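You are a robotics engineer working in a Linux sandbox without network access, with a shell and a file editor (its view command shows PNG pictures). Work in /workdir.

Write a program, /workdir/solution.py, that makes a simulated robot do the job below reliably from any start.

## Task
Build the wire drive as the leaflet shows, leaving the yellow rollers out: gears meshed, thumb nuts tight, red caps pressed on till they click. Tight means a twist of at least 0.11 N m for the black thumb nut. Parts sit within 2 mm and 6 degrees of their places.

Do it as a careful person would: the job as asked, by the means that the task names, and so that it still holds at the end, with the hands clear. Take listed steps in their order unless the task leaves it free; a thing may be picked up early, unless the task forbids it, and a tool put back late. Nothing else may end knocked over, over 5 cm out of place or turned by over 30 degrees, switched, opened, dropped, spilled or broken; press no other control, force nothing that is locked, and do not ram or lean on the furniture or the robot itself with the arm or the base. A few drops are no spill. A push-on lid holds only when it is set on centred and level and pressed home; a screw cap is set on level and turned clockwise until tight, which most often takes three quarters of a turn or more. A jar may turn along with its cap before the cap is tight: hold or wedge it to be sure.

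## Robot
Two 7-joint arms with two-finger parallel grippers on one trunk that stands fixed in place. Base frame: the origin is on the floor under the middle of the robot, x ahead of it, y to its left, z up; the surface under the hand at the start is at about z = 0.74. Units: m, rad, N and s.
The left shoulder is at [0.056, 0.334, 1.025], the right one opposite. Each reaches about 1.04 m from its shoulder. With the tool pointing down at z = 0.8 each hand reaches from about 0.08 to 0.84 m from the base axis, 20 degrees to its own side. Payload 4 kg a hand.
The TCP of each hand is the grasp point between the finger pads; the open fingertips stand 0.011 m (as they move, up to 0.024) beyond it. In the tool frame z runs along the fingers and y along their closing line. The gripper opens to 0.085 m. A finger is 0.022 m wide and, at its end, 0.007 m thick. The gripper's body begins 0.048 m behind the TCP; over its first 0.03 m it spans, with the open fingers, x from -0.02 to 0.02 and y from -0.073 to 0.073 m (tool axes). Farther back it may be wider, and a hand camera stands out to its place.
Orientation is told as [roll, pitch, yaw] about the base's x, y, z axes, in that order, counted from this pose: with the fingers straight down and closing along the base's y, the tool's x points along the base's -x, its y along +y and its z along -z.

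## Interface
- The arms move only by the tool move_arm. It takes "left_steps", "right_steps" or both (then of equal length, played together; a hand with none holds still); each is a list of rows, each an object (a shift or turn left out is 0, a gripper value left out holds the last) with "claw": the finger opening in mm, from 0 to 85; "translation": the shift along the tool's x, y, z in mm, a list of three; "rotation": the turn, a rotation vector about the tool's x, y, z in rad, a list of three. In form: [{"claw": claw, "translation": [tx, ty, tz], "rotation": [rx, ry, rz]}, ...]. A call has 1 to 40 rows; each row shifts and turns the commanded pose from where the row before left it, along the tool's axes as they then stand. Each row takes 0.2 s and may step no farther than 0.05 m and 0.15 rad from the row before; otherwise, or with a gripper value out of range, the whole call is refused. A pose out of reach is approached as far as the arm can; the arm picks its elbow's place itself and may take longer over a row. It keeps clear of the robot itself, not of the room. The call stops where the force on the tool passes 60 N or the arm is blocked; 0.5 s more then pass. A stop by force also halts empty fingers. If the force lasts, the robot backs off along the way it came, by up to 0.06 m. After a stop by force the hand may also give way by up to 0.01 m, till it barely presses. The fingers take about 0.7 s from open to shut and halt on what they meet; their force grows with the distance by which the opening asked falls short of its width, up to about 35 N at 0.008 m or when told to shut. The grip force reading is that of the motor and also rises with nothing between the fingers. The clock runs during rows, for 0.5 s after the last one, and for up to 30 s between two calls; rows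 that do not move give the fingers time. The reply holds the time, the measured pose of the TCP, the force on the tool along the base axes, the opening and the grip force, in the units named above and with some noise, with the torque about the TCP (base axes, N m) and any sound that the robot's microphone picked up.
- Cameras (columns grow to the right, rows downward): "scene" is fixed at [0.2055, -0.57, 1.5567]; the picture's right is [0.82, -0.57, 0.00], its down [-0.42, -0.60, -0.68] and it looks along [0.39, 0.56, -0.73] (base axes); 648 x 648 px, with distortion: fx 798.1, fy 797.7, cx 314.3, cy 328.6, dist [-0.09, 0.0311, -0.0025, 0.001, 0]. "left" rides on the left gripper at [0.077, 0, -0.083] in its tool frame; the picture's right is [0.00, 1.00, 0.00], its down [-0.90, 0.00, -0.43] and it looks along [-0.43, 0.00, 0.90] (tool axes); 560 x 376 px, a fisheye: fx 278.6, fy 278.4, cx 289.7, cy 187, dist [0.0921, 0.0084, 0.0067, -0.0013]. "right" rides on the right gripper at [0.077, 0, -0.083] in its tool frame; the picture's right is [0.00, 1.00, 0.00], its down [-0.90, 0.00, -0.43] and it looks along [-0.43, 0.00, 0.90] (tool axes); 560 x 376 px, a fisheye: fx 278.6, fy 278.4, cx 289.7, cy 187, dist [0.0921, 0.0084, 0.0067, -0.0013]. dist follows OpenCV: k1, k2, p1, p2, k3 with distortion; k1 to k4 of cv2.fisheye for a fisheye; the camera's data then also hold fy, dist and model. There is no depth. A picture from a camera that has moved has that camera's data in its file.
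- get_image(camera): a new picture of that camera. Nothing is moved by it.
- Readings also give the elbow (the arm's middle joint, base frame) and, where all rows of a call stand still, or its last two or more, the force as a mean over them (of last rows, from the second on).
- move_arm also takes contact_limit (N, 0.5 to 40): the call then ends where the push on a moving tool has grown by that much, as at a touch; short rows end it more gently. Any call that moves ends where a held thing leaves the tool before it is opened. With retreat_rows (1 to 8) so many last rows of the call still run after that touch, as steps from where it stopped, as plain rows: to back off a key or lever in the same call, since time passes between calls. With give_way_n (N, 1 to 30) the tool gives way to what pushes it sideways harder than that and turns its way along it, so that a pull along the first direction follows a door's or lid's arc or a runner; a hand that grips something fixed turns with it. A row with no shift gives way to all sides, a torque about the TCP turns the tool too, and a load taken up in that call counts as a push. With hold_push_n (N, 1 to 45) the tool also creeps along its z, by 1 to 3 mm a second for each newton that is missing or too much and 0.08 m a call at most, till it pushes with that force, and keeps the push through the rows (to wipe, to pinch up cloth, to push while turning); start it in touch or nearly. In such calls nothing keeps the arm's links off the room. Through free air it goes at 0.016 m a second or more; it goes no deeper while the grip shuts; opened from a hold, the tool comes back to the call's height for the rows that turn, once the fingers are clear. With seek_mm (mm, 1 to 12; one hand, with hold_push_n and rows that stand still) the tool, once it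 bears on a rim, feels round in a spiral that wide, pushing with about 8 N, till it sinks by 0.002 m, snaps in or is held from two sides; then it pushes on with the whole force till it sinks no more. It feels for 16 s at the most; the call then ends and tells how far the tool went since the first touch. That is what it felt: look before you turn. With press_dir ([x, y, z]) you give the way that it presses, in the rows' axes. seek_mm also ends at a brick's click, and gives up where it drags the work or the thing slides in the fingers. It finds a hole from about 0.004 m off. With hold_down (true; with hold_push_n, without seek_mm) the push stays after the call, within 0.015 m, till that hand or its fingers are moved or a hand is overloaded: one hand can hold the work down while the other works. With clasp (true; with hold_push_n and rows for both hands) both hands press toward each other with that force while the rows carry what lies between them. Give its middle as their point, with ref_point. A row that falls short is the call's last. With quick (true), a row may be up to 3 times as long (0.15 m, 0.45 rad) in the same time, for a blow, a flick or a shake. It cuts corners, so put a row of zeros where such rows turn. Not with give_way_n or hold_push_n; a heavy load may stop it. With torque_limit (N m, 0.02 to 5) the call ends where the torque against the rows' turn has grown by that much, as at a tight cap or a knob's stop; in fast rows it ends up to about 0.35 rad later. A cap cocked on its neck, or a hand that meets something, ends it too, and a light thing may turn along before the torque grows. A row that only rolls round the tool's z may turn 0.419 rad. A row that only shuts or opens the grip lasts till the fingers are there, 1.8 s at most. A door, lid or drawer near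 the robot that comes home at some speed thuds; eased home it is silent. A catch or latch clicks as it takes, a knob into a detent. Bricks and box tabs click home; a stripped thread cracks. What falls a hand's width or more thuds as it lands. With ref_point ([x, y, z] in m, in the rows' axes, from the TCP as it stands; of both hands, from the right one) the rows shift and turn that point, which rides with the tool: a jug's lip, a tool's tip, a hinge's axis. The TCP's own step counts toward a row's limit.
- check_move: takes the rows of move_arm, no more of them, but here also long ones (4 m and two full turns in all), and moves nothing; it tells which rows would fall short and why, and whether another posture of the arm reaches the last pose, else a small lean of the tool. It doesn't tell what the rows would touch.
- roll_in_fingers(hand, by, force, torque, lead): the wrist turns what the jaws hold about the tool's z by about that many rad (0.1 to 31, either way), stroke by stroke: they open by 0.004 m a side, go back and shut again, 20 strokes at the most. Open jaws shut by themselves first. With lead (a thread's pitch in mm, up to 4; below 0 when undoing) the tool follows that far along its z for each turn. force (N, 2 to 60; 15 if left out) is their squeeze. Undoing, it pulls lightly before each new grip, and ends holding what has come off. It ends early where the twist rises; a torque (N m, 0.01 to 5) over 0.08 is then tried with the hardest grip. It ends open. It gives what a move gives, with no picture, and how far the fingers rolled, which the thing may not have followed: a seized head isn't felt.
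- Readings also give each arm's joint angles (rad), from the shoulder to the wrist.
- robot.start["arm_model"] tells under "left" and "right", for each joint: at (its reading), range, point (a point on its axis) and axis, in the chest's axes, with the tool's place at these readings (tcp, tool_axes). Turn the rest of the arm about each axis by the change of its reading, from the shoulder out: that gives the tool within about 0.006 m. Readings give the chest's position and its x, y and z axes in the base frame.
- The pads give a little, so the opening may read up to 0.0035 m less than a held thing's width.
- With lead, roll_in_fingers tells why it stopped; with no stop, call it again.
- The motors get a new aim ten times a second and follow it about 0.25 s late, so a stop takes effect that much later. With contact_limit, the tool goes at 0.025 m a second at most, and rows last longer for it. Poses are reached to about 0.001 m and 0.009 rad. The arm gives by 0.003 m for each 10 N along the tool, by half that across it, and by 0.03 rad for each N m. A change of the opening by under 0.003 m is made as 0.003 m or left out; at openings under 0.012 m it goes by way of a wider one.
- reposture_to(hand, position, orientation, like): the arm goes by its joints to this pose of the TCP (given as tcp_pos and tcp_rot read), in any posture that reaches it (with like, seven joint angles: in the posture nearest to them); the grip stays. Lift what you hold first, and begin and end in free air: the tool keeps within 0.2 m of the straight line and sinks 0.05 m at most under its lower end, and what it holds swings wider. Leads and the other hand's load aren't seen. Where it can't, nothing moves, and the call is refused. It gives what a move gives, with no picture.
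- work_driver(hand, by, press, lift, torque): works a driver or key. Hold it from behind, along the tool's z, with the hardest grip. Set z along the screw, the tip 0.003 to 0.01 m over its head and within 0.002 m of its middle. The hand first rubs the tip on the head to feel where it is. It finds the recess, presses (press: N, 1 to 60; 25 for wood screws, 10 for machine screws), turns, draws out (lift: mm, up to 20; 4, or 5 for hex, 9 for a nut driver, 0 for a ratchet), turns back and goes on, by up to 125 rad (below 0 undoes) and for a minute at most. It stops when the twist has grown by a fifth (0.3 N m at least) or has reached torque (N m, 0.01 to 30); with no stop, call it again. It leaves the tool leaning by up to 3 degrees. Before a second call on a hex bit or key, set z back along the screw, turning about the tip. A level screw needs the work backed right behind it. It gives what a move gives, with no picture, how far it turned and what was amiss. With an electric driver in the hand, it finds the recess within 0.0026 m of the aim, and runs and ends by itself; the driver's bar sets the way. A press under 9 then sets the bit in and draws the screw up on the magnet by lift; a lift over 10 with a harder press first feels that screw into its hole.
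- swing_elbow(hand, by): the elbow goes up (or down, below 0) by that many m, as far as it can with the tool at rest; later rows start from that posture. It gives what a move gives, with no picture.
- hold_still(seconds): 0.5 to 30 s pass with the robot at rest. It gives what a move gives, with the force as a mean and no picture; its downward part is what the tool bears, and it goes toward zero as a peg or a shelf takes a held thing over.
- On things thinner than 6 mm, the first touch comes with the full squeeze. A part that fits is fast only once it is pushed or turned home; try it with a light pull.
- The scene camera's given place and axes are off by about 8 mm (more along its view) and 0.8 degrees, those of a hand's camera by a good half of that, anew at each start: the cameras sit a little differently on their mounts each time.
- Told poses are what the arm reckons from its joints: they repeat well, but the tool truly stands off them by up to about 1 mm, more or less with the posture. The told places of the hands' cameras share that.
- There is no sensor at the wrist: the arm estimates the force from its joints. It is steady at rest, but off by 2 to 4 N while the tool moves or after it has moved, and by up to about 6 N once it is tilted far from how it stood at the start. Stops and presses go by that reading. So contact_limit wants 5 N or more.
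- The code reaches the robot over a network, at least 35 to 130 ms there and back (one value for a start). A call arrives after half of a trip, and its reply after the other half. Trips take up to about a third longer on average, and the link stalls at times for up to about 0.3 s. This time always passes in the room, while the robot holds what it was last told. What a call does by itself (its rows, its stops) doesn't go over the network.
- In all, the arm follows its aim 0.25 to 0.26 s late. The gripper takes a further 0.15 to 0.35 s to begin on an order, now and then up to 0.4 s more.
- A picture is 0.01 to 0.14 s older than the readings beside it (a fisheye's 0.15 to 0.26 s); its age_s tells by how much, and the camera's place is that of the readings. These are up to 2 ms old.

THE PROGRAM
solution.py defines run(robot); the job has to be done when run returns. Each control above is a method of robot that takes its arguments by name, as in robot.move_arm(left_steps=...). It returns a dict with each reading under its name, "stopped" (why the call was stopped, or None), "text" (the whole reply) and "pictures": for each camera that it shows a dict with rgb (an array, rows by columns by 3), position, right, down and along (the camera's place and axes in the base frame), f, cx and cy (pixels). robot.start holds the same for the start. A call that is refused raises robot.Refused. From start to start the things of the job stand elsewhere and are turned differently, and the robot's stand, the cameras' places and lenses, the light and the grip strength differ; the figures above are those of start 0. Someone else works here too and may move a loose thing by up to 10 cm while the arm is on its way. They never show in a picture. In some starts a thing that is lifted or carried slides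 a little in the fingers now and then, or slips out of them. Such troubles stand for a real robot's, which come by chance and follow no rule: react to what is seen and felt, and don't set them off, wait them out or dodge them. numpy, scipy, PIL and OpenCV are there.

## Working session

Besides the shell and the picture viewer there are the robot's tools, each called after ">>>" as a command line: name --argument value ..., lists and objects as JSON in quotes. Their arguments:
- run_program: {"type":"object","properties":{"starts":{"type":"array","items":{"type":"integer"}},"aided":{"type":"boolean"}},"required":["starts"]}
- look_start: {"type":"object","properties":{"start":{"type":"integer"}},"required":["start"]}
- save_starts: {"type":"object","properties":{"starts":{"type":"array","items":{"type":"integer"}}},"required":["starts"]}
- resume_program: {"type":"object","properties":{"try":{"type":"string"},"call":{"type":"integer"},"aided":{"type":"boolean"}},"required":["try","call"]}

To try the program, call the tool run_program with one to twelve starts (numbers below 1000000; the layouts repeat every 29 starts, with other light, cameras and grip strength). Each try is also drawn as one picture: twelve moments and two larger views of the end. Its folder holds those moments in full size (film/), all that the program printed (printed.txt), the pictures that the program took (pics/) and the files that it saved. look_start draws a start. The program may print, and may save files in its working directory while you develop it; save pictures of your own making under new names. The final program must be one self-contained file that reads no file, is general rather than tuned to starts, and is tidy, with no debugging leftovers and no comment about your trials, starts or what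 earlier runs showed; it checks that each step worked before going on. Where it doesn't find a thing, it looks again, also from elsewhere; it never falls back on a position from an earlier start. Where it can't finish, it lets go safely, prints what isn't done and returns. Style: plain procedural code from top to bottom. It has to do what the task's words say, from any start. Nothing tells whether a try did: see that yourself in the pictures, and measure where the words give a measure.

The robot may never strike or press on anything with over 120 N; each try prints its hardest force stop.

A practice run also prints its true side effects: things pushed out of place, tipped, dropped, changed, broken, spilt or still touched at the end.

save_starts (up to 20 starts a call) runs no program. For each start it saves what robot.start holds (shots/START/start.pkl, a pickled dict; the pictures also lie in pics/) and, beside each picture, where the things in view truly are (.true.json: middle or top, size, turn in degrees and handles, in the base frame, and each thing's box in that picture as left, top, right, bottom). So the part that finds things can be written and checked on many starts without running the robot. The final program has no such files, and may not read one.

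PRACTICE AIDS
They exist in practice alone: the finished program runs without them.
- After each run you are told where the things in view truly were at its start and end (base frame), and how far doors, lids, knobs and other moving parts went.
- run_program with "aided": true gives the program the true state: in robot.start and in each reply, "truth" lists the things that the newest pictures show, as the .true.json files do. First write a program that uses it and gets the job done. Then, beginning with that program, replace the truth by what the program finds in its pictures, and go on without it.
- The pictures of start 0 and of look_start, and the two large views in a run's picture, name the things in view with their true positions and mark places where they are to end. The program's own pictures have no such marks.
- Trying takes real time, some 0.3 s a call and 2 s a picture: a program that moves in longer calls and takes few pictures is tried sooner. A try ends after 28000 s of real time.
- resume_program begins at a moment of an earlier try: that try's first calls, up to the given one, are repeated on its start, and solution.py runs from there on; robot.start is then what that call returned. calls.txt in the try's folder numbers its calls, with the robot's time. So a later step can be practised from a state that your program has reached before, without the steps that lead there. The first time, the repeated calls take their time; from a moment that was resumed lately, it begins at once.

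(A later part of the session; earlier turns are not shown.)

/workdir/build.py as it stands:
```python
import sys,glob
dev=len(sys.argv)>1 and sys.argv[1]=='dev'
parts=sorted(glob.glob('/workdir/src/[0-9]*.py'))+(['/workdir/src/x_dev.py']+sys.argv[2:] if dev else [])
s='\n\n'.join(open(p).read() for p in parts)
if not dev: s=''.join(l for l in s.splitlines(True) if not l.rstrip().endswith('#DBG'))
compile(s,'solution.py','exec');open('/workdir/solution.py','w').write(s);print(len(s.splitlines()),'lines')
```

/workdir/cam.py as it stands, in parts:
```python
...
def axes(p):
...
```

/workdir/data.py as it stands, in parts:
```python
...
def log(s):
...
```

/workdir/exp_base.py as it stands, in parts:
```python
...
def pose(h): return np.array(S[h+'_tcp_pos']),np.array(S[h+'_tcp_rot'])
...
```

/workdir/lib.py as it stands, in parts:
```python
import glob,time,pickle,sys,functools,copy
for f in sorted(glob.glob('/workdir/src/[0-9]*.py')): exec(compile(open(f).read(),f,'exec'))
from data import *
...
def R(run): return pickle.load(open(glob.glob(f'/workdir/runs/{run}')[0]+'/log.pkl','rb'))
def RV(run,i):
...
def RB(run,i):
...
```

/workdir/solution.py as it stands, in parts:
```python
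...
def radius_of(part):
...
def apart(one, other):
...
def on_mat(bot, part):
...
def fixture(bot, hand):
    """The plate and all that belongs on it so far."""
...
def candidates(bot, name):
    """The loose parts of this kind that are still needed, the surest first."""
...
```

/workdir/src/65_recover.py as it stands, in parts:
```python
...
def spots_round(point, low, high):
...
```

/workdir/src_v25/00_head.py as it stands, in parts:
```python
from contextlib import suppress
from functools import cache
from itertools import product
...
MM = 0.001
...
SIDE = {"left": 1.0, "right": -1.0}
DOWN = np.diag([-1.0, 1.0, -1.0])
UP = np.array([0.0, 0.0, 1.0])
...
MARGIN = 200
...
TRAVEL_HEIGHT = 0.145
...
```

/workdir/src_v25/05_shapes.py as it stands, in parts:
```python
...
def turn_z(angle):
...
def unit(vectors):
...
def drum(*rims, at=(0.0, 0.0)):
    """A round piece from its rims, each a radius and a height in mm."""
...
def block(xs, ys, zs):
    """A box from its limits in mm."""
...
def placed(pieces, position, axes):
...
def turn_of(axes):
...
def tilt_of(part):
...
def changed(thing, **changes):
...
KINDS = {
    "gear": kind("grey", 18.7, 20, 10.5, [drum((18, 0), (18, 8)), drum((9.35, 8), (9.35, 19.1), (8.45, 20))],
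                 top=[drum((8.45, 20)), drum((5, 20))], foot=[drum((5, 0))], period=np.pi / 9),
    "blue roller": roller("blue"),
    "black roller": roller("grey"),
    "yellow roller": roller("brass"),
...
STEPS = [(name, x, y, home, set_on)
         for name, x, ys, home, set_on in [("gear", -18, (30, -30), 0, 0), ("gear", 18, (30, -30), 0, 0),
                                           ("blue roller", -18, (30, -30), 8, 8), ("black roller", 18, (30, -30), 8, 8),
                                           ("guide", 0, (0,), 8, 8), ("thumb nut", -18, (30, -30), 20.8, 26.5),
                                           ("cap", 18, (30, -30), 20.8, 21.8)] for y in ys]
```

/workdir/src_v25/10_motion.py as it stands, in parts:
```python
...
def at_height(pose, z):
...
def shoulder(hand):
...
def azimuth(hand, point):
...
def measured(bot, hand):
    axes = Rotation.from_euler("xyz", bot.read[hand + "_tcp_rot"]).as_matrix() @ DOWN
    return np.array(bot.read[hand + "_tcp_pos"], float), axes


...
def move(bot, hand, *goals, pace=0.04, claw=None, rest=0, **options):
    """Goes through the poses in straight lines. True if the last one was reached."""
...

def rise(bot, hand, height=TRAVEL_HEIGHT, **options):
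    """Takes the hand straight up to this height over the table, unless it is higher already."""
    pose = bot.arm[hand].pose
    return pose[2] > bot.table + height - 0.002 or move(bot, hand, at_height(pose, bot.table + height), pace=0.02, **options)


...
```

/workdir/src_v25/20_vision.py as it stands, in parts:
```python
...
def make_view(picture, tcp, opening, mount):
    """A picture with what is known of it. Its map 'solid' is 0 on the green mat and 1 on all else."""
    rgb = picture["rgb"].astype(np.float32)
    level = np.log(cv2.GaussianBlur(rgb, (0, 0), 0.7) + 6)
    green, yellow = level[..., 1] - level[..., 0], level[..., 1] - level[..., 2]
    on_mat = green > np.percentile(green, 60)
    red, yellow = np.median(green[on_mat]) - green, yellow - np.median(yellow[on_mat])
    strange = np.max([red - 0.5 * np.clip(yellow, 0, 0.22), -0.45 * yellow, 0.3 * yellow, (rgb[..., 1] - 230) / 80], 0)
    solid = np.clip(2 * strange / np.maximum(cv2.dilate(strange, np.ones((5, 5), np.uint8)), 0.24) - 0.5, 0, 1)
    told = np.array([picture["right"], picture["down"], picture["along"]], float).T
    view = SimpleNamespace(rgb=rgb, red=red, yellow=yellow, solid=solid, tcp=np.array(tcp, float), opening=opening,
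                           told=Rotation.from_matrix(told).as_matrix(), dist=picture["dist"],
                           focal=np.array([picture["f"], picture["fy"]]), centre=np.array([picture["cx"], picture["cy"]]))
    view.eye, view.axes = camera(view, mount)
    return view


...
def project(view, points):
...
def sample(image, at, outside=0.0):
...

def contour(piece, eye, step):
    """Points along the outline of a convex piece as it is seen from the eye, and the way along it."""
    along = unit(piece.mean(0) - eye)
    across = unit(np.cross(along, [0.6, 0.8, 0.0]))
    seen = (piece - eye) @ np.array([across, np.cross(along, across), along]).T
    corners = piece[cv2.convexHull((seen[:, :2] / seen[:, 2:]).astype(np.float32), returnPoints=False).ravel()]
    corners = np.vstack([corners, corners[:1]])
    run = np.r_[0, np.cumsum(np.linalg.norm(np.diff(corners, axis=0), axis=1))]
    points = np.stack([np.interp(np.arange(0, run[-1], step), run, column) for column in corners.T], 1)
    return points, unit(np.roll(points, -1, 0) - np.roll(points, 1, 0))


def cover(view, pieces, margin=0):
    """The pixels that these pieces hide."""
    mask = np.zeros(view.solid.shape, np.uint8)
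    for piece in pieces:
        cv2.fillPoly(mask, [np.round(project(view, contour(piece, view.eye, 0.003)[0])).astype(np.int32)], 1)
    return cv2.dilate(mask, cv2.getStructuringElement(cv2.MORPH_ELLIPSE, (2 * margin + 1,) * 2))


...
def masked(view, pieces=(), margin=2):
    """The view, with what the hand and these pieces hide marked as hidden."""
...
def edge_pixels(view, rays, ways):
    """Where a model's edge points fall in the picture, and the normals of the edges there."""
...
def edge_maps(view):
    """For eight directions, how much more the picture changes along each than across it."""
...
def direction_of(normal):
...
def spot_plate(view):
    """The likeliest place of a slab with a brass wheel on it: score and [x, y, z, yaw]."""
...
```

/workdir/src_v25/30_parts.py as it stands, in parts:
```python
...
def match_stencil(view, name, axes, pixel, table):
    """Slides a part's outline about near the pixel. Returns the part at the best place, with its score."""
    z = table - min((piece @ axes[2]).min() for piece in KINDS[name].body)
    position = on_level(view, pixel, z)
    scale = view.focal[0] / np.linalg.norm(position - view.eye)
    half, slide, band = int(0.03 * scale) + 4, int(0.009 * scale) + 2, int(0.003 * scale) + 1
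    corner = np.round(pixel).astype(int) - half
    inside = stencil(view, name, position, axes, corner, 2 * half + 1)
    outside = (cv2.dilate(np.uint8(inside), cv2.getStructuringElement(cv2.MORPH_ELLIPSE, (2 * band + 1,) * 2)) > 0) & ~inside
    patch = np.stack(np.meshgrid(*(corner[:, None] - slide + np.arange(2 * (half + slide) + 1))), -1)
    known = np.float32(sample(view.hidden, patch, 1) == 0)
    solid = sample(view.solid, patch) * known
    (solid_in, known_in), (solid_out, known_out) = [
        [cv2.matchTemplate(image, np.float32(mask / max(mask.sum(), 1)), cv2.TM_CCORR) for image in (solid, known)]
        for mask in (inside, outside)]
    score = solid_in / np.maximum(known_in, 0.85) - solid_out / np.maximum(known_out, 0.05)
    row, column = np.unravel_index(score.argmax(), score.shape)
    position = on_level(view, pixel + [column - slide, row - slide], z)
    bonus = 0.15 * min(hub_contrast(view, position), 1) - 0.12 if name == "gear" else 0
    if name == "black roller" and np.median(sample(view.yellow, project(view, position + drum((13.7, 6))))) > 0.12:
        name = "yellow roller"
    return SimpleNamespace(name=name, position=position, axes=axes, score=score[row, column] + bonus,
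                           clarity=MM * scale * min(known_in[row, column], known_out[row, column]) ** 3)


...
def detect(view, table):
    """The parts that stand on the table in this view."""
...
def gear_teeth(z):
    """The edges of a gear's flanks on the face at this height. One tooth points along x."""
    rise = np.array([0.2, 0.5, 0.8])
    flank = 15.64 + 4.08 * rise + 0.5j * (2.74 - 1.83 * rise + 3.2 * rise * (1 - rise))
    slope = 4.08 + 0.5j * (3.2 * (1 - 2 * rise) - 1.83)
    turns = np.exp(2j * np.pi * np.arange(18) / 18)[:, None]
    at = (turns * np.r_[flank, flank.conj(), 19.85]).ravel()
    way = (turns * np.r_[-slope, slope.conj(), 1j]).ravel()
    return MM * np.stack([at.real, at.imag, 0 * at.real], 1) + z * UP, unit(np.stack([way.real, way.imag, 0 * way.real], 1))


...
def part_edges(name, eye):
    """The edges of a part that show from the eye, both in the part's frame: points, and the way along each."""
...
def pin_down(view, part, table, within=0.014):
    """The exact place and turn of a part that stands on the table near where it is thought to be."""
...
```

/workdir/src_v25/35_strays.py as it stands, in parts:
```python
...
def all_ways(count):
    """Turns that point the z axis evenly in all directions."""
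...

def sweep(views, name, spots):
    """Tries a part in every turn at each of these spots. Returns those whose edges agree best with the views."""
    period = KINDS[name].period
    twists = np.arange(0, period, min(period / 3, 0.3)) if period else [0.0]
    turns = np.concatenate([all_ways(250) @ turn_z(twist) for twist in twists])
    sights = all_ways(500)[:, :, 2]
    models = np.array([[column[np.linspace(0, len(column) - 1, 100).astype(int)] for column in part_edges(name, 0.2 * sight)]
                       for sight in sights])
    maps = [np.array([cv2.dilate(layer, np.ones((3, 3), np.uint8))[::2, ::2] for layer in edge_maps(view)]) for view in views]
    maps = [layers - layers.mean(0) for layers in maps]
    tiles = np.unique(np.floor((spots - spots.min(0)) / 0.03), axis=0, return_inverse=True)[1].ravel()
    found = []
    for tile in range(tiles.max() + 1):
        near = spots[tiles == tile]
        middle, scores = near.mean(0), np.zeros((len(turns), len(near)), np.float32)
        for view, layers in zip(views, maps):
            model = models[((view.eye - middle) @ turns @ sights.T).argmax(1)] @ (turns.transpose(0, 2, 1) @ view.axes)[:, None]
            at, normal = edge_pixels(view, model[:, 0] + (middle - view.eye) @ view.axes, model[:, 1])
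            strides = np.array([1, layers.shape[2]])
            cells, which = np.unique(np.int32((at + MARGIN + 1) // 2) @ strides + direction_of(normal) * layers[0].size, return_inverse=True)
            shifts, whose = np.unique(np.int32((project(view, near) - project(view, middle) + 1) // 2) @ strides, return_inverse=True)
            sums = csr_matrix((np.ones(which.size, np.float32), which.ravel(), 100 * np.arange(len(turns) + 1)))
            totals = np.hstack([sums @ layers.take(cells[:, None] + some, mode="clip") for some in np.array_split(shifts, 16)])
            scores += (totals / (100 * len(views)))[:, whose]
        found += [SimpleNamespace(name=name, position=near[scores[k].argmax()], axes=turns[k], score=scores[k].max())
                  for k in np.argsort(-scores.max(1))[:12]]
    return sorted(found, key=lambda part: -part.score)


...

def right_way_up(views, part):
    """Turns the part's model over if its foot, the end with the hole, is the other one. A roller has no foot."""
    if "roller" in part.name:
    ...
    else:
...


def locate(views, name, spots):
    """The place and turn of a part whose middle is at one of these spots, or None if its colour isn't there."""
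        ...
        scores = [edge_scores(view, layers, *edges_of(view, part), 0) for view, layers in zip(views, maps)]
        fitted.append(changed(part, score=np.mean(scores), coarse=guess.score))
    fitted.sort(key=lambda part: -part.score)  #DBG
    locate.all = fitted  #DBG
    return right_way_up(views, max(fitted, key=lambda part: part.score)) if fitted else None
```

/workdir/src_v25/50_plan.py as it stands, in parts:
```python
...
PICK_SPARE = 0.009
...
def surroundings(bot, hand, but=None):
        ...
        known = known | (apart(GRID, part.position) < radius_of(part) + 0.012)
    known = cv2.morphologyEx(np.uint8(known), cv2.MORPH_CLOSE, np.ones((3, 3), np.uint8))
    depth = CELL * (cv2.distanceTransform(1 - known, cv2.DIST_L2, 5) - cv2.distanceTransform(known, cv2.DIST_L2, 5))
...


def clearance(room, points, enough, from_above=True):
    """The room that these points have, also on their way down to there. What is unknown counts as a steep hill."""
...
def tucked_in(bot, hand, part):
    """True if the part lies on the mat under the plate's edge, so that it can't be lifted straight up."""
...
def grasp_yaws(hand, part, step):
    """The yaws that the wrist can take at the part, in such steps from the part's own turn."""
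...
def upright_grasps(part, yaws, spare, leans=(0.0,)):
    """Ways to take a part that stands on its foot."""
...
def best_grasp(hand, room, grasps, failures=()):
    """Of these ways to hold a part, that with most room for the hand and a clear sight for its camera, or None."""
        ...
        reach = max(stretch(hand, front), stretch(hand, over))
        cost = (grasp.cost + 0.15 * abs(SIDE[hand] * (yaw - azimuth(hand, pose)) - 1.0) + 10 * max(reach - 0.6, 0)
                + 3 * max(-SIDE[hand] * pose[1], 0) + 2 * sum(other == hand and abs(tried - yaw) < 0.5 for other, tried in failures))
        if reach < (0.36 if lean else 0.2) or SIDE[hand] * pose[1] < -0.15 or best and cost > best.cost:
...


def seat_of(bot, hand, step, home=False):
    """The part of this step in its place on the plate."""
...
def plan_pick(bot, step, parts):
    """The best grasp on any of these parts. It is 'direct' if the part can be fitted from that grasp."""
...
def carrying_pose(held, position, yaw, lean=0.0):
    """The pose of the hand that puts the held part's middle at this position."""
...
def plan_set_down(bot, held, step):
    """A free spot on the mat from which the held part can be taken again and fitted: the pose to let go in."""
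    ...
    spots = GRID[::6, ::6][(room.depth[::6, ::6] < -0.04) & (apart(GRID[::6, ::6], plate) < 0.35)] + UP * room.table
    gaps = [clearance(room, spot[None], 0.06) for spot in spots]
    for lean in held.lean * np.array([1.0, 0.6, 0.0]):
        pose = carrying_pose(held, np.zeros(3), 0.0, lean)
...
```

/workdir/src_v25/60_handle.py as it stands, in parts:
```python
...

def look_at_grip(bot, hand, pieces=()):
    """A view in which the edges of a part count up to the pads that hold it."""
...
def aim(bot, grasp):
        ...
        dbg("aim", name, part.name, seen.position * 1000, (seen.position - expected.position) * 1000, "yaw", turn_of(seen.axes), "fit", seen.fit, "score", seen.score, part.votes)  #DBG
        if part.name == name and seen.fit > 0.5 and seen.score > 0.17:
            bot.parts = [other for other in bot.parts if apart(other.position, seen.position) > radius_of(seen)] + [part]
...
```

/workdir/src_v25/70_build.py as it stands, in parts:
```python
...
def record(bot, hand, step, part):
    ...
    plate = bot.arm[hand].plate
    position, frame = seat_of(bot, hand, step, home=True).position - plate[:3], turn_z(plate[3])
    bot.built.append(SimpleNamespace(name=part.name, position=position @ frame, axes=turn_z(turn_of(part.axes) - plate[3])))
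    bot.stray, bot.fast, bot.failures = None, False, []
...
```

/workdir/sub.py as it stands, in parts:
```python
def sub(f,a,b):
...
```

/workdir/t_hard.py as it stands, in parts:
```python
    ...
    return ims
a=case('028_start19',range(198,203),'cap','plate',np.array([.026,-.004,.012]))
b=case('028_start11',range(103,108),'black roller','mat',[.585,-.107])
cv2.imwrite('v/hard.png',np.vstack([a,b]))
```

```bash
cd /workdir && python3 - <<'EOF'
from sub import sub
sub('60_handle.py','seen.fit > 0.5 and seen.score > 0.17:','seen.fit + 2 * seen.score > 1.02:')
sub('35_strays.py',', coarse=guess.score))','))')
sub('35_strays.py','''    fitted.sort(key=lambda part: -part.score)  #DBG
    locate.all = fitted  #DBG
''','')
EOF
python3 build.py && awk 'length>120{print FILENAME": "FNR": "length}' solution.py | wc -l; python3 -m pyflakes solution.py 2>&1 | head; for f in src/[0-9]*.py; do grep -v '#DBG$' $f | awk -v f=$f 'length>120{print f": "$0}'; done
```

```text
1693 lines
37
python3.13: No module named pyflakes
src/05_shapes.py:     Top and foot are the outlines that show on these two faces, and the period is the turn after which it looks alike."""
src/05_shapes.py:                   foot=[block((-9.8, 9.8), (-5.85, 5.85), (0,)), drum((2.3, 0), at=(-5, 0)), drum((2.3, 0), at=(5, 0))]),
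src/10_motion.py:     return pose[2] > bot.table + height - 0.002 or move(bot, hand, at_height(pose, bot.table + height), pace=0.02, **options)
src/20_vision.py:                            focal=np.array([picture["f"], picture["fy"]]), centre=np.array([picture["cx"], picture["cy"]]))
src/20_vision.py:         score = (np.maximum(cv2.matchTemplate(grey, np.float32(slab / slab.sum() - round_it / round_it.sum()), cv2.TM_CCORR), 0)
src/30_parts.py:     outside = (cv2.dilate(np.uint8(inside), cv2.getStructuringElement(cv2.MORPH_ELLIPSE, (2 * band + 1,) * 2)) > 0) & ~inside
src/30_parts.py:     mask = cv2.morphologyEx(np.uint8((view.solid > 0.5) & (view.hidden == 0)), cv2.MORPH_CLOSE, np.ones((3, 3), np.uint8))
src/30_parts.py:         window = np.s_[max(row - int(radius), 0):row + int(radius) + 1, max(column - int(radius), 0):column + int(radius) + 1]
src/30_parts.py:     return MM * np.stack([at.real, at.imag, 0 * at.real], 1) + z * UP, unit(np.stack([way.real, way.imag, 0 * way.real], 1))
src/30_parts.py:         in_sight = ~((abs(z + 0.006) < 0.0039) & (radius < 0.0185) | (abs(z - 0.004) < 0.0059) & (radius < 0.009)).any(1)
src/35_strays.py:         colours = {"brass": brass, "red": red & ~brass, "blue": blue, "grey": (view.solid > 0.5) & ~(brass | red | blue)}
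src/35_strays.py:     models = np.array([[column[np.linspace(0, len(column) - 1, 100).astype(int)] for column in part_edges(name, 0.2 * sight)]
src/35_strays.py:     maps = [np.array([cv2.dilate(layer, np.ones((3, 3), np.uint8))[::2, ::2] for layer in edge_maps(view)]) for view in views]
src/35_strays.py:             model = models[((view.eye - middle) @ turns @ sights.T).argmax(1)] @ (turns.transpose(0, 2, 1) @ view.axes)[:, None]
src/35_strays.py:             cells, which = np.unique(np.int32((at + MARGIN + 1) // 2) @ strides + direction_of(normal) * layers[0].size, return_inverse=True)
src/35_strays.py:             shifts, whose = np.unique(np.int32((project(view, near) - project(view, middle) + 1) // 2) @ strides, return_inverse=True)
src/35_strays.py:             totals = np.hstack([sums @ layers.take(cells[:, None] + some, mode="clip") for some in np.array_split(shifts, 16)])
src/35_strays.py:     """How much darker than its surround the place of the foot's hole is on this end (1 or -1), or None if it isn't seen."""
src/35_strays.py:             hole, ring = [np.log(sample(view.rgb, project(view, (shifts[:, None] + drum((radius, 0), at=at)[::3]) @ part.axes.T + face)).max(2) + 10)
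src/50_plan.py:             yield SimpleNamespace(part=part, pose=pose, width=0.0, opening=0.0, entry=0.02 * sense, cost=-(gain + overlap) / 0.003)
src/50_plan.py:                 + 3 * max(-SIDE[hand] * pose[1], 0) + 2 * sum(other == hand and abs(tried - yaw) < 0.5 for other, tried in failures))
src/50_plan.py:             fitting, any_yaws = [grasp_yaws(hand, part, turn if part.name == "guide" else 0.13) for turn in (np.pi, np.pi / 2)]
src/50_plan.py:                 grasps.append(changed(direct, direct=True, cost=direct.cost + 0.5 * place.cost + 0.3 * (hand != bot.busy)))
src/50_plan.py:                 other = best_grasp(hand, room, upright_grasps(part, any_yaws, PICK_SPARE, 0.15 * np.arange(-3, 4)), part.failures)
src/50_plan.py:             if gap > 0.04 and any(0.25 < apart(spot, shoulder(taker)) < 0.66 and SIDE[taker] * spot[1] > -0.12 for taker in takers):
src/50_plan.py:                 grasps += [SimpleNamespace(part=part, pose=carrying_pose(held, part.position, yaw, lean), width=held.width,
src/50_plan.py:                                            opening=held.width + 0.016, entry=0.0, cost=cost) for yaw in grasp_yaws(hand, part, 0.4)]
src/60_handle.py:     return "left the tool" not in (bot.read["stopped"] or "") and bot.read[held.hand + "_grip_width"] > held.width - 0.0045
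src/60_handle.py:             bot.parts = [other for other in bot.parts if apart(other.position, seen.position) > radius_of(seen)] + [part]
src/60_handle.py:     held = SimpleNamespace(hand=hand, name=part.name, width=grasp.width, lean=end_lean, height=top - bot.table + under + 0.014,
src/60_handle.py:     if not final or final.width != grasp.width or abs(yaw - grasp.pose[3]) > 0.3 or final.free < min(grasp.free - 0.0005, 0.002):
src/65_recover.py:     """Where things of this part's colour lie that are not on the list, each with the share of the mat there that was bare."""
src/65_recover.py:     return part.fit > (0.45 if tucked_in(bot, part.seen_by, part) else 0.55) and part.score > (0.16 if on_mat(bot, part) else 0.27)
src/65_recover.py:     """Sets a stray part down on the mat, turned toward upright. Where grasps fail or have no room, it is drawn clear."""
src/70_build.py:     bot.built.append(SimpleNamespace(name=part.name, position=position @ frame, axes=turn_z(turn_of(part.axes) - plate[3])))
src/70_build.py:     on_post = tilt_of(part) < 0.09 and apart(part.position, home.position) < 0.002 and part.position[2] < set_on.position[2] + 0.0025
src/70_build.py:         bot.parts.append(changed(part, axes=turn_z(turn_of(part.axes)), votes={part.name: 7.0}, clarity=2.0, failures=[]))
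```

```bash
cd /workdir && cp -r src src_v26 && python3 - <<'EOF'
from sub import sub
sub('00_head.py','''from contextlib import suppress
''','''"""Builds the wire drive as the leaflet shows.

Each hand first finds the fixture plate with its own camera and calibrates that camera on it. The parts are then
fitted in the leaflet's order, and each is looked at in its place before the next one is fetched. A part that slips
from the fingers or doesn't seat is found again, stood up on the mat and fitted anew.
"""
from contextlib import suppress
''')
sub('05_shapes.py','''    Top and foot are the outlines that show on these two faces, and the period is the turn after which it looks alike."""''',
'''    Top and foot are the outlines that show on these two faces. The period is the turn after which it looks alike."""''')
sub('05_shapes.py','''                  foot=[block((-9.8, 9.8), (-5.85, 5.85), (0,)), drum((2.3, 0), at=(-5, 0)), drum((2.3, 0), at=(5, 0))]),''',
'''                  foot=[block((-9.8, 9.8), (-5.85, 5.85), (0,))] + [drum((2.3, 0), at=(x, 0)) for x in (-5, 5)]),''')
sub('10_motion.py','''    pose = bot.arm[hand].pose
    return pose[2] > bot.table + height - 0.002 or move(bot, hand, at_height(pose, bot.table + height), pace=0.02, **options)''',
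'''    pose, z = bot.arm[hand].pose, bot.table + height
    return pose[2] > z - 0.002 or move(bot, hand, at_height(pose, z), pace=0.02)''')
sub('10_motion.py','''def rise(bot, hand, height=TRAVEL_HEIGHT, **options):''','''def rise(bot, hand, height=TRAVEL_HEIGHT):''')
sub('20_vision.py','''                           told=Rotation.from_matrix(told).as_matrix(), dist=picture["dist"],
                           focal=np.array([picture["f"], picture["fy"]]), centre=np.array([picture["cx"], picture["cy"]]))''',
'''                           told=Rotation.from_matrix(told).as_matrix(), dist=picture["dist"],
                           focal=np.array([picture["f"], picture["fy"]]),
                           centre=np.array([picture["cx"], picture["cy"]]))''')
sub('20_vision.py','''        score = (np.maximum(cv2.matchTemplate(grey, np.float32(slab / slab.sum() - round_it / round_it.sum()), cv2.TM_CCORR), 0)
                 * cv2.matchTemplate(brass, np.float32(wheel / wheel.sum()), cv2.TM_CCORR))''',
'''        score = np.maximum(mean_under(grey, slab) - mean_under(grey, round_it), 0) * mean_under(brass, wheel)''')
sub('20_vision.py','''def contour(piece, eye, step):''','''def mean_under(image, mask):
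    """The mean of the image under the mask, for each place of the mask within it."""
    return cv2.matchTemplate(image, np.float32(mask / max(mask.sum(), 1)), cv2.TM_CCORR)


def widened(mask, by):
    return cv2.dilate(np.uint8(mask), cv2.getStructuringElement(cv2.MORPH_ELLIPSE, (2 * by + 1,) * 2))


def without_gaps(mask):
    return cv2.morphologyEx(np.uint8(mask), cv2.MORPH_CLOSE, np.ones((3, 3), np.uint8))


def contour(piece, eye, step):''')
sub('20_vision.py','''    return cv2.dilate(mask, cv2.getStructuringElement(cv2.MORPH_ELLIPSE, (2 * margin + 1,) * 2))''','''    return widened(mask, margin)''')
sub('30_parts.py','''    outside = (cv2.dilate(np.uint8(inside), cv2.getStructuringElement(cv2.MORPH_ELLIPSE, (2 * band + 1,) * 2)) > 0) & ~inside''','''    outside = (widened(inside, band) > 0) & ~inside''')
sub('30_parts.py','''    (solid_in, known_in), (solid_out, known_out) = [
        [cv2.matchTemplate(image, np.float32(mask / max(mask.sum(), 1)), cv2.TM_CCORR) for image in (solid, known)]
        for mask in (inside, outside)]
    score = solid_in / np.maximum(known_in, 0.85) - solid_out / np.maximum(known_out, 0.05)''','''    known_in, known_out = mean_under(known, inside), mean_under(known, outside)
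    score = (mean_under(solid, inside) / np.maximum(known_in, 0.85)
             - mean_under(solid, outside) / np.maximum(known_out, 0.05))''')
sub('30_parts.py','''    mask = cv2.morphologyEx(np.uint8((view.solid > 0.5) & (view.hidden == 0)), cv2.MORPH_CLOSE, np.ones((3, 3), np.uint8))''','''    mask = without_gaps((view.solid > 0.5) & (view.hidden == 0))''')
sub('30_parts.py','''        window = np.s_[max(row - int(radius), 0):row + int(radius) + 1, max(column - int(radius), 0):column + int(radius) + 1]''','''        window = tuple(slice(max(middle - int(radius), 0), middle + int(radius) + 1) for middle in (row, column))''')
sub('30_parts.py','''    rise = np.array([0.2, 0.5, 0.8])
    flank = 15.64 + 4.08 * rise + 0.5j * (2.74 - 1.83 * rise + 3.2 * rise * (1 - rise))
    slope = 4.08 + 0.5j * (3.2 * (1 - 2 * rise) - 1.83)''','''    share = np.array([0.2, 0.5, 0.8])
    flank = 15.64 + 4.08 * share + 0.5j * (2.74 - 1.83 * share + 3.2 * share * (1 - share))
    slope = 4.08 + 0.5j * (3.2 * (1 - 2 * share) - 1.83)''')
sub('30_parts.py','''    return MM * np.stack([at.real, at.imag, 0 * at.real], 1) + z * UP, unit(np.stack([way.real, way.imag, 0 * way.real], 1))''','''    points, ways = [np.stack([flat.real, flat.imag, 0 * flat.real], 1) for flat in (at, way)]
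    return MM * points + z * UP, unit(ways)''')
sub('30_parts.py','''        in_sight = ~((abs(z + 0.006) < 0.0039) & (radius < 0.0185) | (abs(z - 0.004) < 0.0059) & (radius < 0.009)).any(1)''','''        in_wheel, in_hub = (abs(z + 0.006) < 0.0039) & (radius < 0.0185), (abs(z - 0.004) < 0.0059) & (radius < 0.009)
        in_sight = ~(in_wheel | in_hub).any(1)''')
sub('35_strays.py','''        colours = {"brass": brass, "red": red & ~brass, "blue": blue, "grey": (view.solid > 0.5) & ~(brass | red | blue)}''','''        grey = (view.solid > 0.5) & ~(brass | red | blue)
        colours = {"brass": brass, "red": red & ~brass, "blue": blue, "grey": grey}''')
s=open('src/35_strays.py').read()
a=s.index('def sweep');b=s.index('def right_way_up')
s=s[:a]+'''def coarse_edge_maps(view):
    """The edge maps at half the size, and forgiving a pixel's miss."""
    maps = np.array([cv2.dilate(layer, np.ones((3, 3), np.uint8))[::2, ::2] for layer in edge_maps(view)])
    return maps - maps.mean(0)


def coarse_scores(view, maps, models, spots):
    """How well the edges of each model agree with the view at each of some spots that lie close together.

    A model is its edge points and the ways along them, in the camera's axes. Each shift of it is only looked up."""
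    middle, strides = spots.mean(0), np.array([1, maps.shape[2]])
    at, normal = edge_pixels(view, models[:, 0] + (middle - view.eye) @ view.axes, models[:, 1])
    cells = np.int32((at + MARGIN + 1) // 2) @ strides + direction_of(normal) * maps[0].size
    shifts = np.int32((project(view, spots) - project(view, middle) + 1) // 2) @ strides
    (cells, which), (shifts, whose) = np.unique(cells, return_inverse=True), np.unique(shifts, return_inverse=True)
    count = models.shape[2]
    sums = csr_matrix((np.ones(which.size, np.float32), which.ravel(), count * np.arange(len(models) + 1)))
    totals = np.hstack([sums @ maps.take(cells[:, None] + some, mode="clip") for some in np.array_split(shifts, 16)])
    return (totals / count)[:, whose]


def sweep(views, name, spots):
    """Tries a part in every turn at each of these spots. Returns those whose edges agree best with the views."""
    period = KINDS[name].period
    twists = np.arange(0, period, min(period / 3, 0.3)) if period else [0.0]
    turns = np.concatenate([all_ways(250) @ turn_z(twist) for twist in twists])
    sights = all_ways(500)[:, :, 2]
    outlines = np.array([[column[np.linspace(0, len(column) - 1, 100).astype(int)]
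                          for column in part_edges(name, 0.2 * sight)] for sight in sights])
    maps = [coarse_edge_maps(view) for view in views]
    tiles = np.unique(np.floor((spots - spots.min(0)) / 0.03), axis=0, return_inverse=True)[1].ravel()
    found = []
    for tile in range(tiles.max() + 1):
        near = spots[tiles == tile]
        scores = np.zeros((len(turns), len(near)), np.float32)
        for view, layers in zip(views, maps):
            showing = outlines[((view.eye - near.mean(0)) @ turns @ sights.T).argmax(1)]
            scores += coarse_scores(view, layers, showing @ (turns.transpose(0, 2, 1) @ view.axes)[:, None], near)
        found += [SimpleNamespace(name=name, position=near[scores[k].argmax()], axes=turns[k], score=scores[k].max())
                  for k in np.argsort(-scores.max(1))[:12]]
    return sorted(found, key=lambda part: -part.score)


def hole_contrast(views, part, end):
    """How much darker than its surround this end (1 or -1) is where the foot has its hole. None if it isn't seen."""
    face = part.position + end * part.axes[:, 2] * KINDS[part.name].height / 2
    at, radii = ((5, 0), (1, 4)) if part.name == "guide" else ((0, 0), (1.5, 6))
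    shifts = MM * np.stack([*np.mgrid[-2:2.1:0.5, -2:2.1:0.5].reshape(2, -1), np.zeros(81)], 1)
    circles = placed([shifts[:, None] + drum((radius, 0), at=at)[::3] for radius in radii], face, part.axes)
    contrasts, weights = [], []
    for view in views:
        slant = end * unit(view.eye - face) @ part.axes[:, 2]
        if slant > 0.3 and sample(view.hidden, project(view, face[None]), 1)[0, 0] == 0:
            hole, ring = [np.log(sample(view.rgb, project(view, circle)).max(2) + 10) for circle in circles]
            contrasts.append((np.percentile(ring, 30, axis=1) - hole.mean(1)).max())
            weights.append(slant ** 2)
    return np.average(contrasts, weights=weights) if weights else None


'''+s[b:]
open('src/35_strays.py','w').write(s)
sub('50_plan.py','''    known = cv2.morphologyEx(np.uint8(known), cv2.MORPH_CLOSE, np.ones((3, 3), np.uint8))''','''    known = without_gaps(known)''')
sub('50_plan.py','''            yield SimpleNamespace(part=part, pose=pose, width=0.0, opening=0.0, entry=0.02 * sense, cost=-(gain + overlap) / 0.003)''','''            yield SimpleNamespace(part=part, pose=pose, width=0.0, opening=0.0, entry=0.02 * sense,
                                  cost=-(gain + overlap) / 0.003)''')
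sub('50_plan.py','''        cost = (grasp.cost + 0.15 * abs(SIDE[hand] * (yaw - azimuth(hand, pose)) - 1.0) + 10 * max(reach - 0.6, 0)
                + 3 * max(-SIDE[hand] * pose[1], 0) + 2 * sum(other == hand and abs(tried - yaw) < 0.5 for other, tried in failures))''','''        failed = sum(other == hand and abs(tried - yaw) < 0.5 for other, tried in failures)
        cost = (grasp.cost + 0.15 * abs(SIDE[hand] * (yaw - azimuth(hand, pose)) - 1.0) + 10 * max(reach - 0.6, 0)
                + 3 * max(-SIDE[hand] * pose[1], 0) + 2 * failed)''')
sub('50_plan.py','''            fitting, any_yaws = [grasp_yaws(hand, part, turn if part.name == "guide" else 0.13) for turn in (np.pi, np.pi / 2)]
            direct = place and best_grasp(hand, room, upright_grasps(part, fitting, PICK_SPARE), part.failures)
            if direct:
                grasps.append(changed(direct, direct=True, cost=direct.cost + 0.5 * place.cost + 0.3 * (hand != bot.busy)))
            if not direct or direct.free < 0.003:
                other = best_grasp(hand, room, upright_grasps(part, any_yaws, PICK_SPARE, 0.15 * np.arange(-3, 4)), part.failures)
''','''            fitting, any_yaws = [grasp_yaws(hand, part, turn if part.name == "guide" else 0.13)
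                                 for turn in (np.pi, np.pi / 2)]
            direct = place and best_grasp(hand, room, upright_grasps(part, fitting, PICK_SPARE), part.failures)
            if direct:
                cost = direct.cost + 0.5 * place.cost + 0.3 * (hand != bot.busy)
                grasps.append(changed(direct, direct=True, cost=cost))
            if not direct or direct.free < 0.003:
                leaning = upright_grasps(part, any_yaws, PICK_SPARE, 0.15 * np.arange(-3, 4))
                other = best_grasp(hand, room, leaning, part.failures)
''')
sub('50_plan.py','''    gaps = [clearance(room, spot[None], 0.06) for spot in spots]
''','''    spots = [spot for spot in spots
             if any(0.25 < apart(spot, shoulder(taker)) < 0.66 and SIDE[taker] * spot[1] > -0.12 for taker in takers)]
    gaps = [clearance(room, spot[None], 0.06) for spot in spots]
''')
sub('50_plan.py','''            if gap > 0.04 and any(0.25 < apart(spot, shoulder(taker)) < 0.66 and SIDE[taker] * spot[1] > -0.12 for taker in takers):''','''            if gap > 0.04:''')
sub('50_plan.py','''                grasps += [SimpleNamespace(part=part, pose=carrying_pose(held, part.position, yaw, lean), width=held.width,
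                                           opening=held.width + 0.016, entry=0.0, cost=cost) for yaw in grasp_yaws(hand, part, 0.4)]''','''                grasps += [SimpleNamespace(part=part, pose=carrying_pose(held, part.position, yaw, lean), entry=0.0,
                                           width=held.width, opening=held.width + 0.016, cost=cost)
                           for yaw in grasp_yaws(hand, part, 0.4)]''')
sub('60_handle.py','''    return "left the tool" not in (bot.read["stopped"] or "") and bot.read[held.hand + "_grip_width"] > held.width - 0.0045''','''    slipped = "left the tool" in (bot.read["stopped"] or "")
    return not slipped and bot.read[held.hand + "_grip_width"] > held.width - 0.0045''')
sub('60_handle.py','''            bot.parts = [other for other in bot.parts if apart(other.position, seen.position) > radius_of(seen)] + [part]
''','''            bot.parts = [other for other in bot.parts if apart(other.position, seen.position) > radius_of(seen)]
            bot.parts.append(part)
''')
sub('60_handle.py','''    held = SimpleNamespace(hand=hand, name=part.name, width=grasp.width, lean=end_lean, height=top - bot.table + under + 0.014,
                           offset=(part.position - position) @ axes, axes=axes.T @ part.axes)''','''    held = SimpleNamespace(hand=hand, name=part.name, offset=(part.position - position) @ axes, axes=axes.T @ part.axes,
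                           width=grasp.width, lean=end_lean, height=top - bot.table + under + 0.014)''')
sub('60_handle.py','''    if not final or final.width != grasp.width or abs(yaw - grasp.pose[3]) > 0.3 or final.free < min(grasp.free - 0.0005, 0.002):''','''    as_planned = final and final.width == grasp.width and abs(yaw - grasp.pose[3]) <= 0.3
    if not as_planned or final.free < min(grasp.free - 0.0005, 0.002):''')
sub('65_recover.py','''    """Where things of this part's colour lie that are not on the list, each with the share of the mat there that was bare."""''','''    """Where unlisted things of this part's colour lie, each with the share of the mat there that was bare before."""''')
sub('65_recover.py','''    return part.fit > (0.45 if tucked_in(bot, part.seen_by, part) else 0.55) and part.score > (0.16 if on_mat(bot, part) else 0.27)''','''    in_shade = tucked_in(bot, part.seen_by, part)
    return part.fit > (0.45 if in_shade else 0.55) and part.score > (0.16 if on_mat(bot, part) else 0.27)''')
sub('65_recover.py','''    """Sets a stray part down on the mat, turned toward upright. Where grasps fail or have no room, it is drawn clear."""''','''    """Sets a stray part on the mat, turned toward upright. Where grasps fail or have no room, it is drawn clear."""''')
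sub('70_build.py','''    position, frame = seat_of(bot, hand, step, home=True).position - plate[:3], turn_z(plate[3])
    bot.built.append(SimpleNamespace(name=part.name, position=position @ frame, axes=turn_z(turn_of(part.axes) - plate[3])))''','''    position = (seat_of(bot, hand, step, home=True).position - plate[:3]) @ turn_z(plate[3])
    bot.built.append(SimpleNamespace(name=part.name, position=position, axes=turn_z(turn_of(part.axes) - plate[3])))''')
sub('70_build.py','''    on_post = tilt_of(part) < 0.09 and apart(part.position, home.position) < 0.002 and part.position[2] < set_on.position[2] + 0.0025''','''    on_post = (tilt_of(part) < 0.09 and apart(part.position, home.position) < 0.002
               and part.position[2] < set_on.position[2] + 0.0025)''')
sub('70_build.py','''        bot.parts.append(changed(part, axes=turn_z(turn_of(part.axes)), votes={part.name: 7.0}, clarity=2.0, failures=[]))''','''        upright = turn_z(turn_of(part.axes))
        bot.parts.append(changed(part, axes=upright, votes={part.name: 7.0}, clarity=2.0, failures=[]))''')
EOF
grep -n "rise(" src/*.py | cut -c1-120
cat > t_reg.py <<'EOF'
import sys,re
src=open('/workdir/lib.py').read().replace('/workdir/src/','/workdir/%s/'%sys.argv[1]);exec(src)
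def dbg(*a): pass
np.set_printoptions(precision=5)
run='031_start88';d=R(run)
print(spot_plate(RV(run,2)))
for i in (0,1,5,12,30):
    v=RV(run,i);b=RB(run,25)
    for p in detect(masked(v,fixture(b,d['views'][i]['hand'])),.74): print(i,p.name,p.position,round(float(p.score),4))
for i,l in enumerate(d['views']):
    if l['by'][-2:]==['aim','hover'] and i<70:
        b=RB(run,i);step=STEPS[len(b.built)];b.failures=[]
        g=plan_pick(b,step,candidates(b,step[0]));print(i,g.hand,g.pose,round(g.cost,4))
        p=min(b.parts,key=lambda p:apart(p.position,np.array(l['read'][l['hand']+'_tcp_pos'])))
        s=pin_down(masked(RV(run,i),fixture(b,l['hand'])),p,.74);print(s.position,s.fit)
    if l['by'][-2:]==['pick_up','look_at_grip'] and i<40:
        b=RB(run,i);h=SimpleNamespace(hand=l['hand'],name='gear',offset=np.array([0,0,.02]),axes=DOWN,width=.0187,lean=0.)
        print(plan_set_down(b,h,STEPS[0]))
for r,vs,name,c in [('028_start19',range(198,203),'cap',[.551,-.064,.797]),('028_start11',range(103,108),'black roller',[.58,-.107,.746])]:
    p=locate([masked(RV(r,i)) for i in vs],name,spots_round(np.array(c),(-8,-8,-8),(8,8,8)));print(p.position,p.axes[:,2],p.fit,p.score)
    print(hole_contrast([masked(RV(r,i)) for i in vs],p,1),hole_contrast([masked(RV(r,i)) for i in vs],changed(p,name='guide'),-1))
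EOF
python3 t_reg.py src_v26 > o1.txt; python3 t_reg.py src > o2.txt; wc -l o1.txt o2.txt; diff o1.txt o2.txt; python3 build.py; awk 'length>120' solution.py
```

```text
src/10_motion.py:122:def rise(bot, hand, height=TRAVEL_HEIGHT):
src/10_motion.py:131:    rise(bot, hand)
src/10_motion.py:146:    if not rise(bot, hand, height):
src/60_handle.py:81:        rise(bot, hand, held.height)
src/60_handle.py:162:    rise(bot, hand)
  69 o1.txt
  69 o2.txt
 138 total
1c1
< (np.float32(1.4834644), array([0.574, 0.09 , 0.786, 0.   ]))
---
> (np.float32(1.4834641), array([0.574, 0.09 , 0.786, 0.   ]))
1742 lines
```

```bash
cd /workdir && cat > lint.py <<'EOF'
import ast,builtins,re
s=open('solution.py').read();t=ast.parse(s)
loads={n.id for n in ast.walk(t) if isinstance(n,ast.Name) and isinstance(n.ctx,ast.Load)}
top=set()
for n in t.body:
    if isinstance(n,(ast.FunctionDef,ast.ClassDef)): top.add(n.name)
    elif isinstance(n,(ast.Import,ast.ImportFrom)): top|={(a.asname or a.name) for a in n.names}
    elif isinstance(n,ast.Assign): top|={x.id for g in n.targets for x in ast.walk(g) if isinstance(x,ast.Name)}
print('unused top',top-loads)
for f in t.body:
    if isinstance(f,ast.FunctionDef):
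        st={n.id for n in ast.walk(f) if isinstance(n,ast.Name) and isinstance(n.ctx,ast.Store)}|{a.arg for n in ast.walk(f) if isinstance(n,ast.arguments) for a in n.args+([n.vararg] if n.vararg else [])+([n.kwarg] if n.kwarg else [])}|{n.name for n in ast.walk(f) if isinstance(n,(ast.FunctionDef,ast.ExceptHandler)) and n is not f and n.name}
        ld={n.id for n in ast.walk(f) if isinstance(n,ast.Name) and isinstance(n.ctx,ast.Load)}
        if st-ld-{'_'}: print(f.name,'unused',st-ld-{'_'})
        if ld-st-top-set(dir(builtins)): print(f.name,'undefined',ld-st-top-set(dir(builtins)))
        if st&top: print(f.name,'shadows',st&top)
print(re.findall(r'.*(?:dbg|DBG|dev_).*',s))
EOF
python3 lint.py; python3 build.py dev
```

```text
unused top set()
drum undefined {'at'}
kind shadows {'body'}
move undefined {'rest', 'pace', 'claw'}
make_view shadows {'on_mat'}
contour shadows {'run'}
fit_edges shadows {'edges_of'}
calibrate shadows {'play'}
set_down unused {'left'}
draw_clear unused {'gap'}
press_cap unused {'gap'}
[]
1813 lines
```

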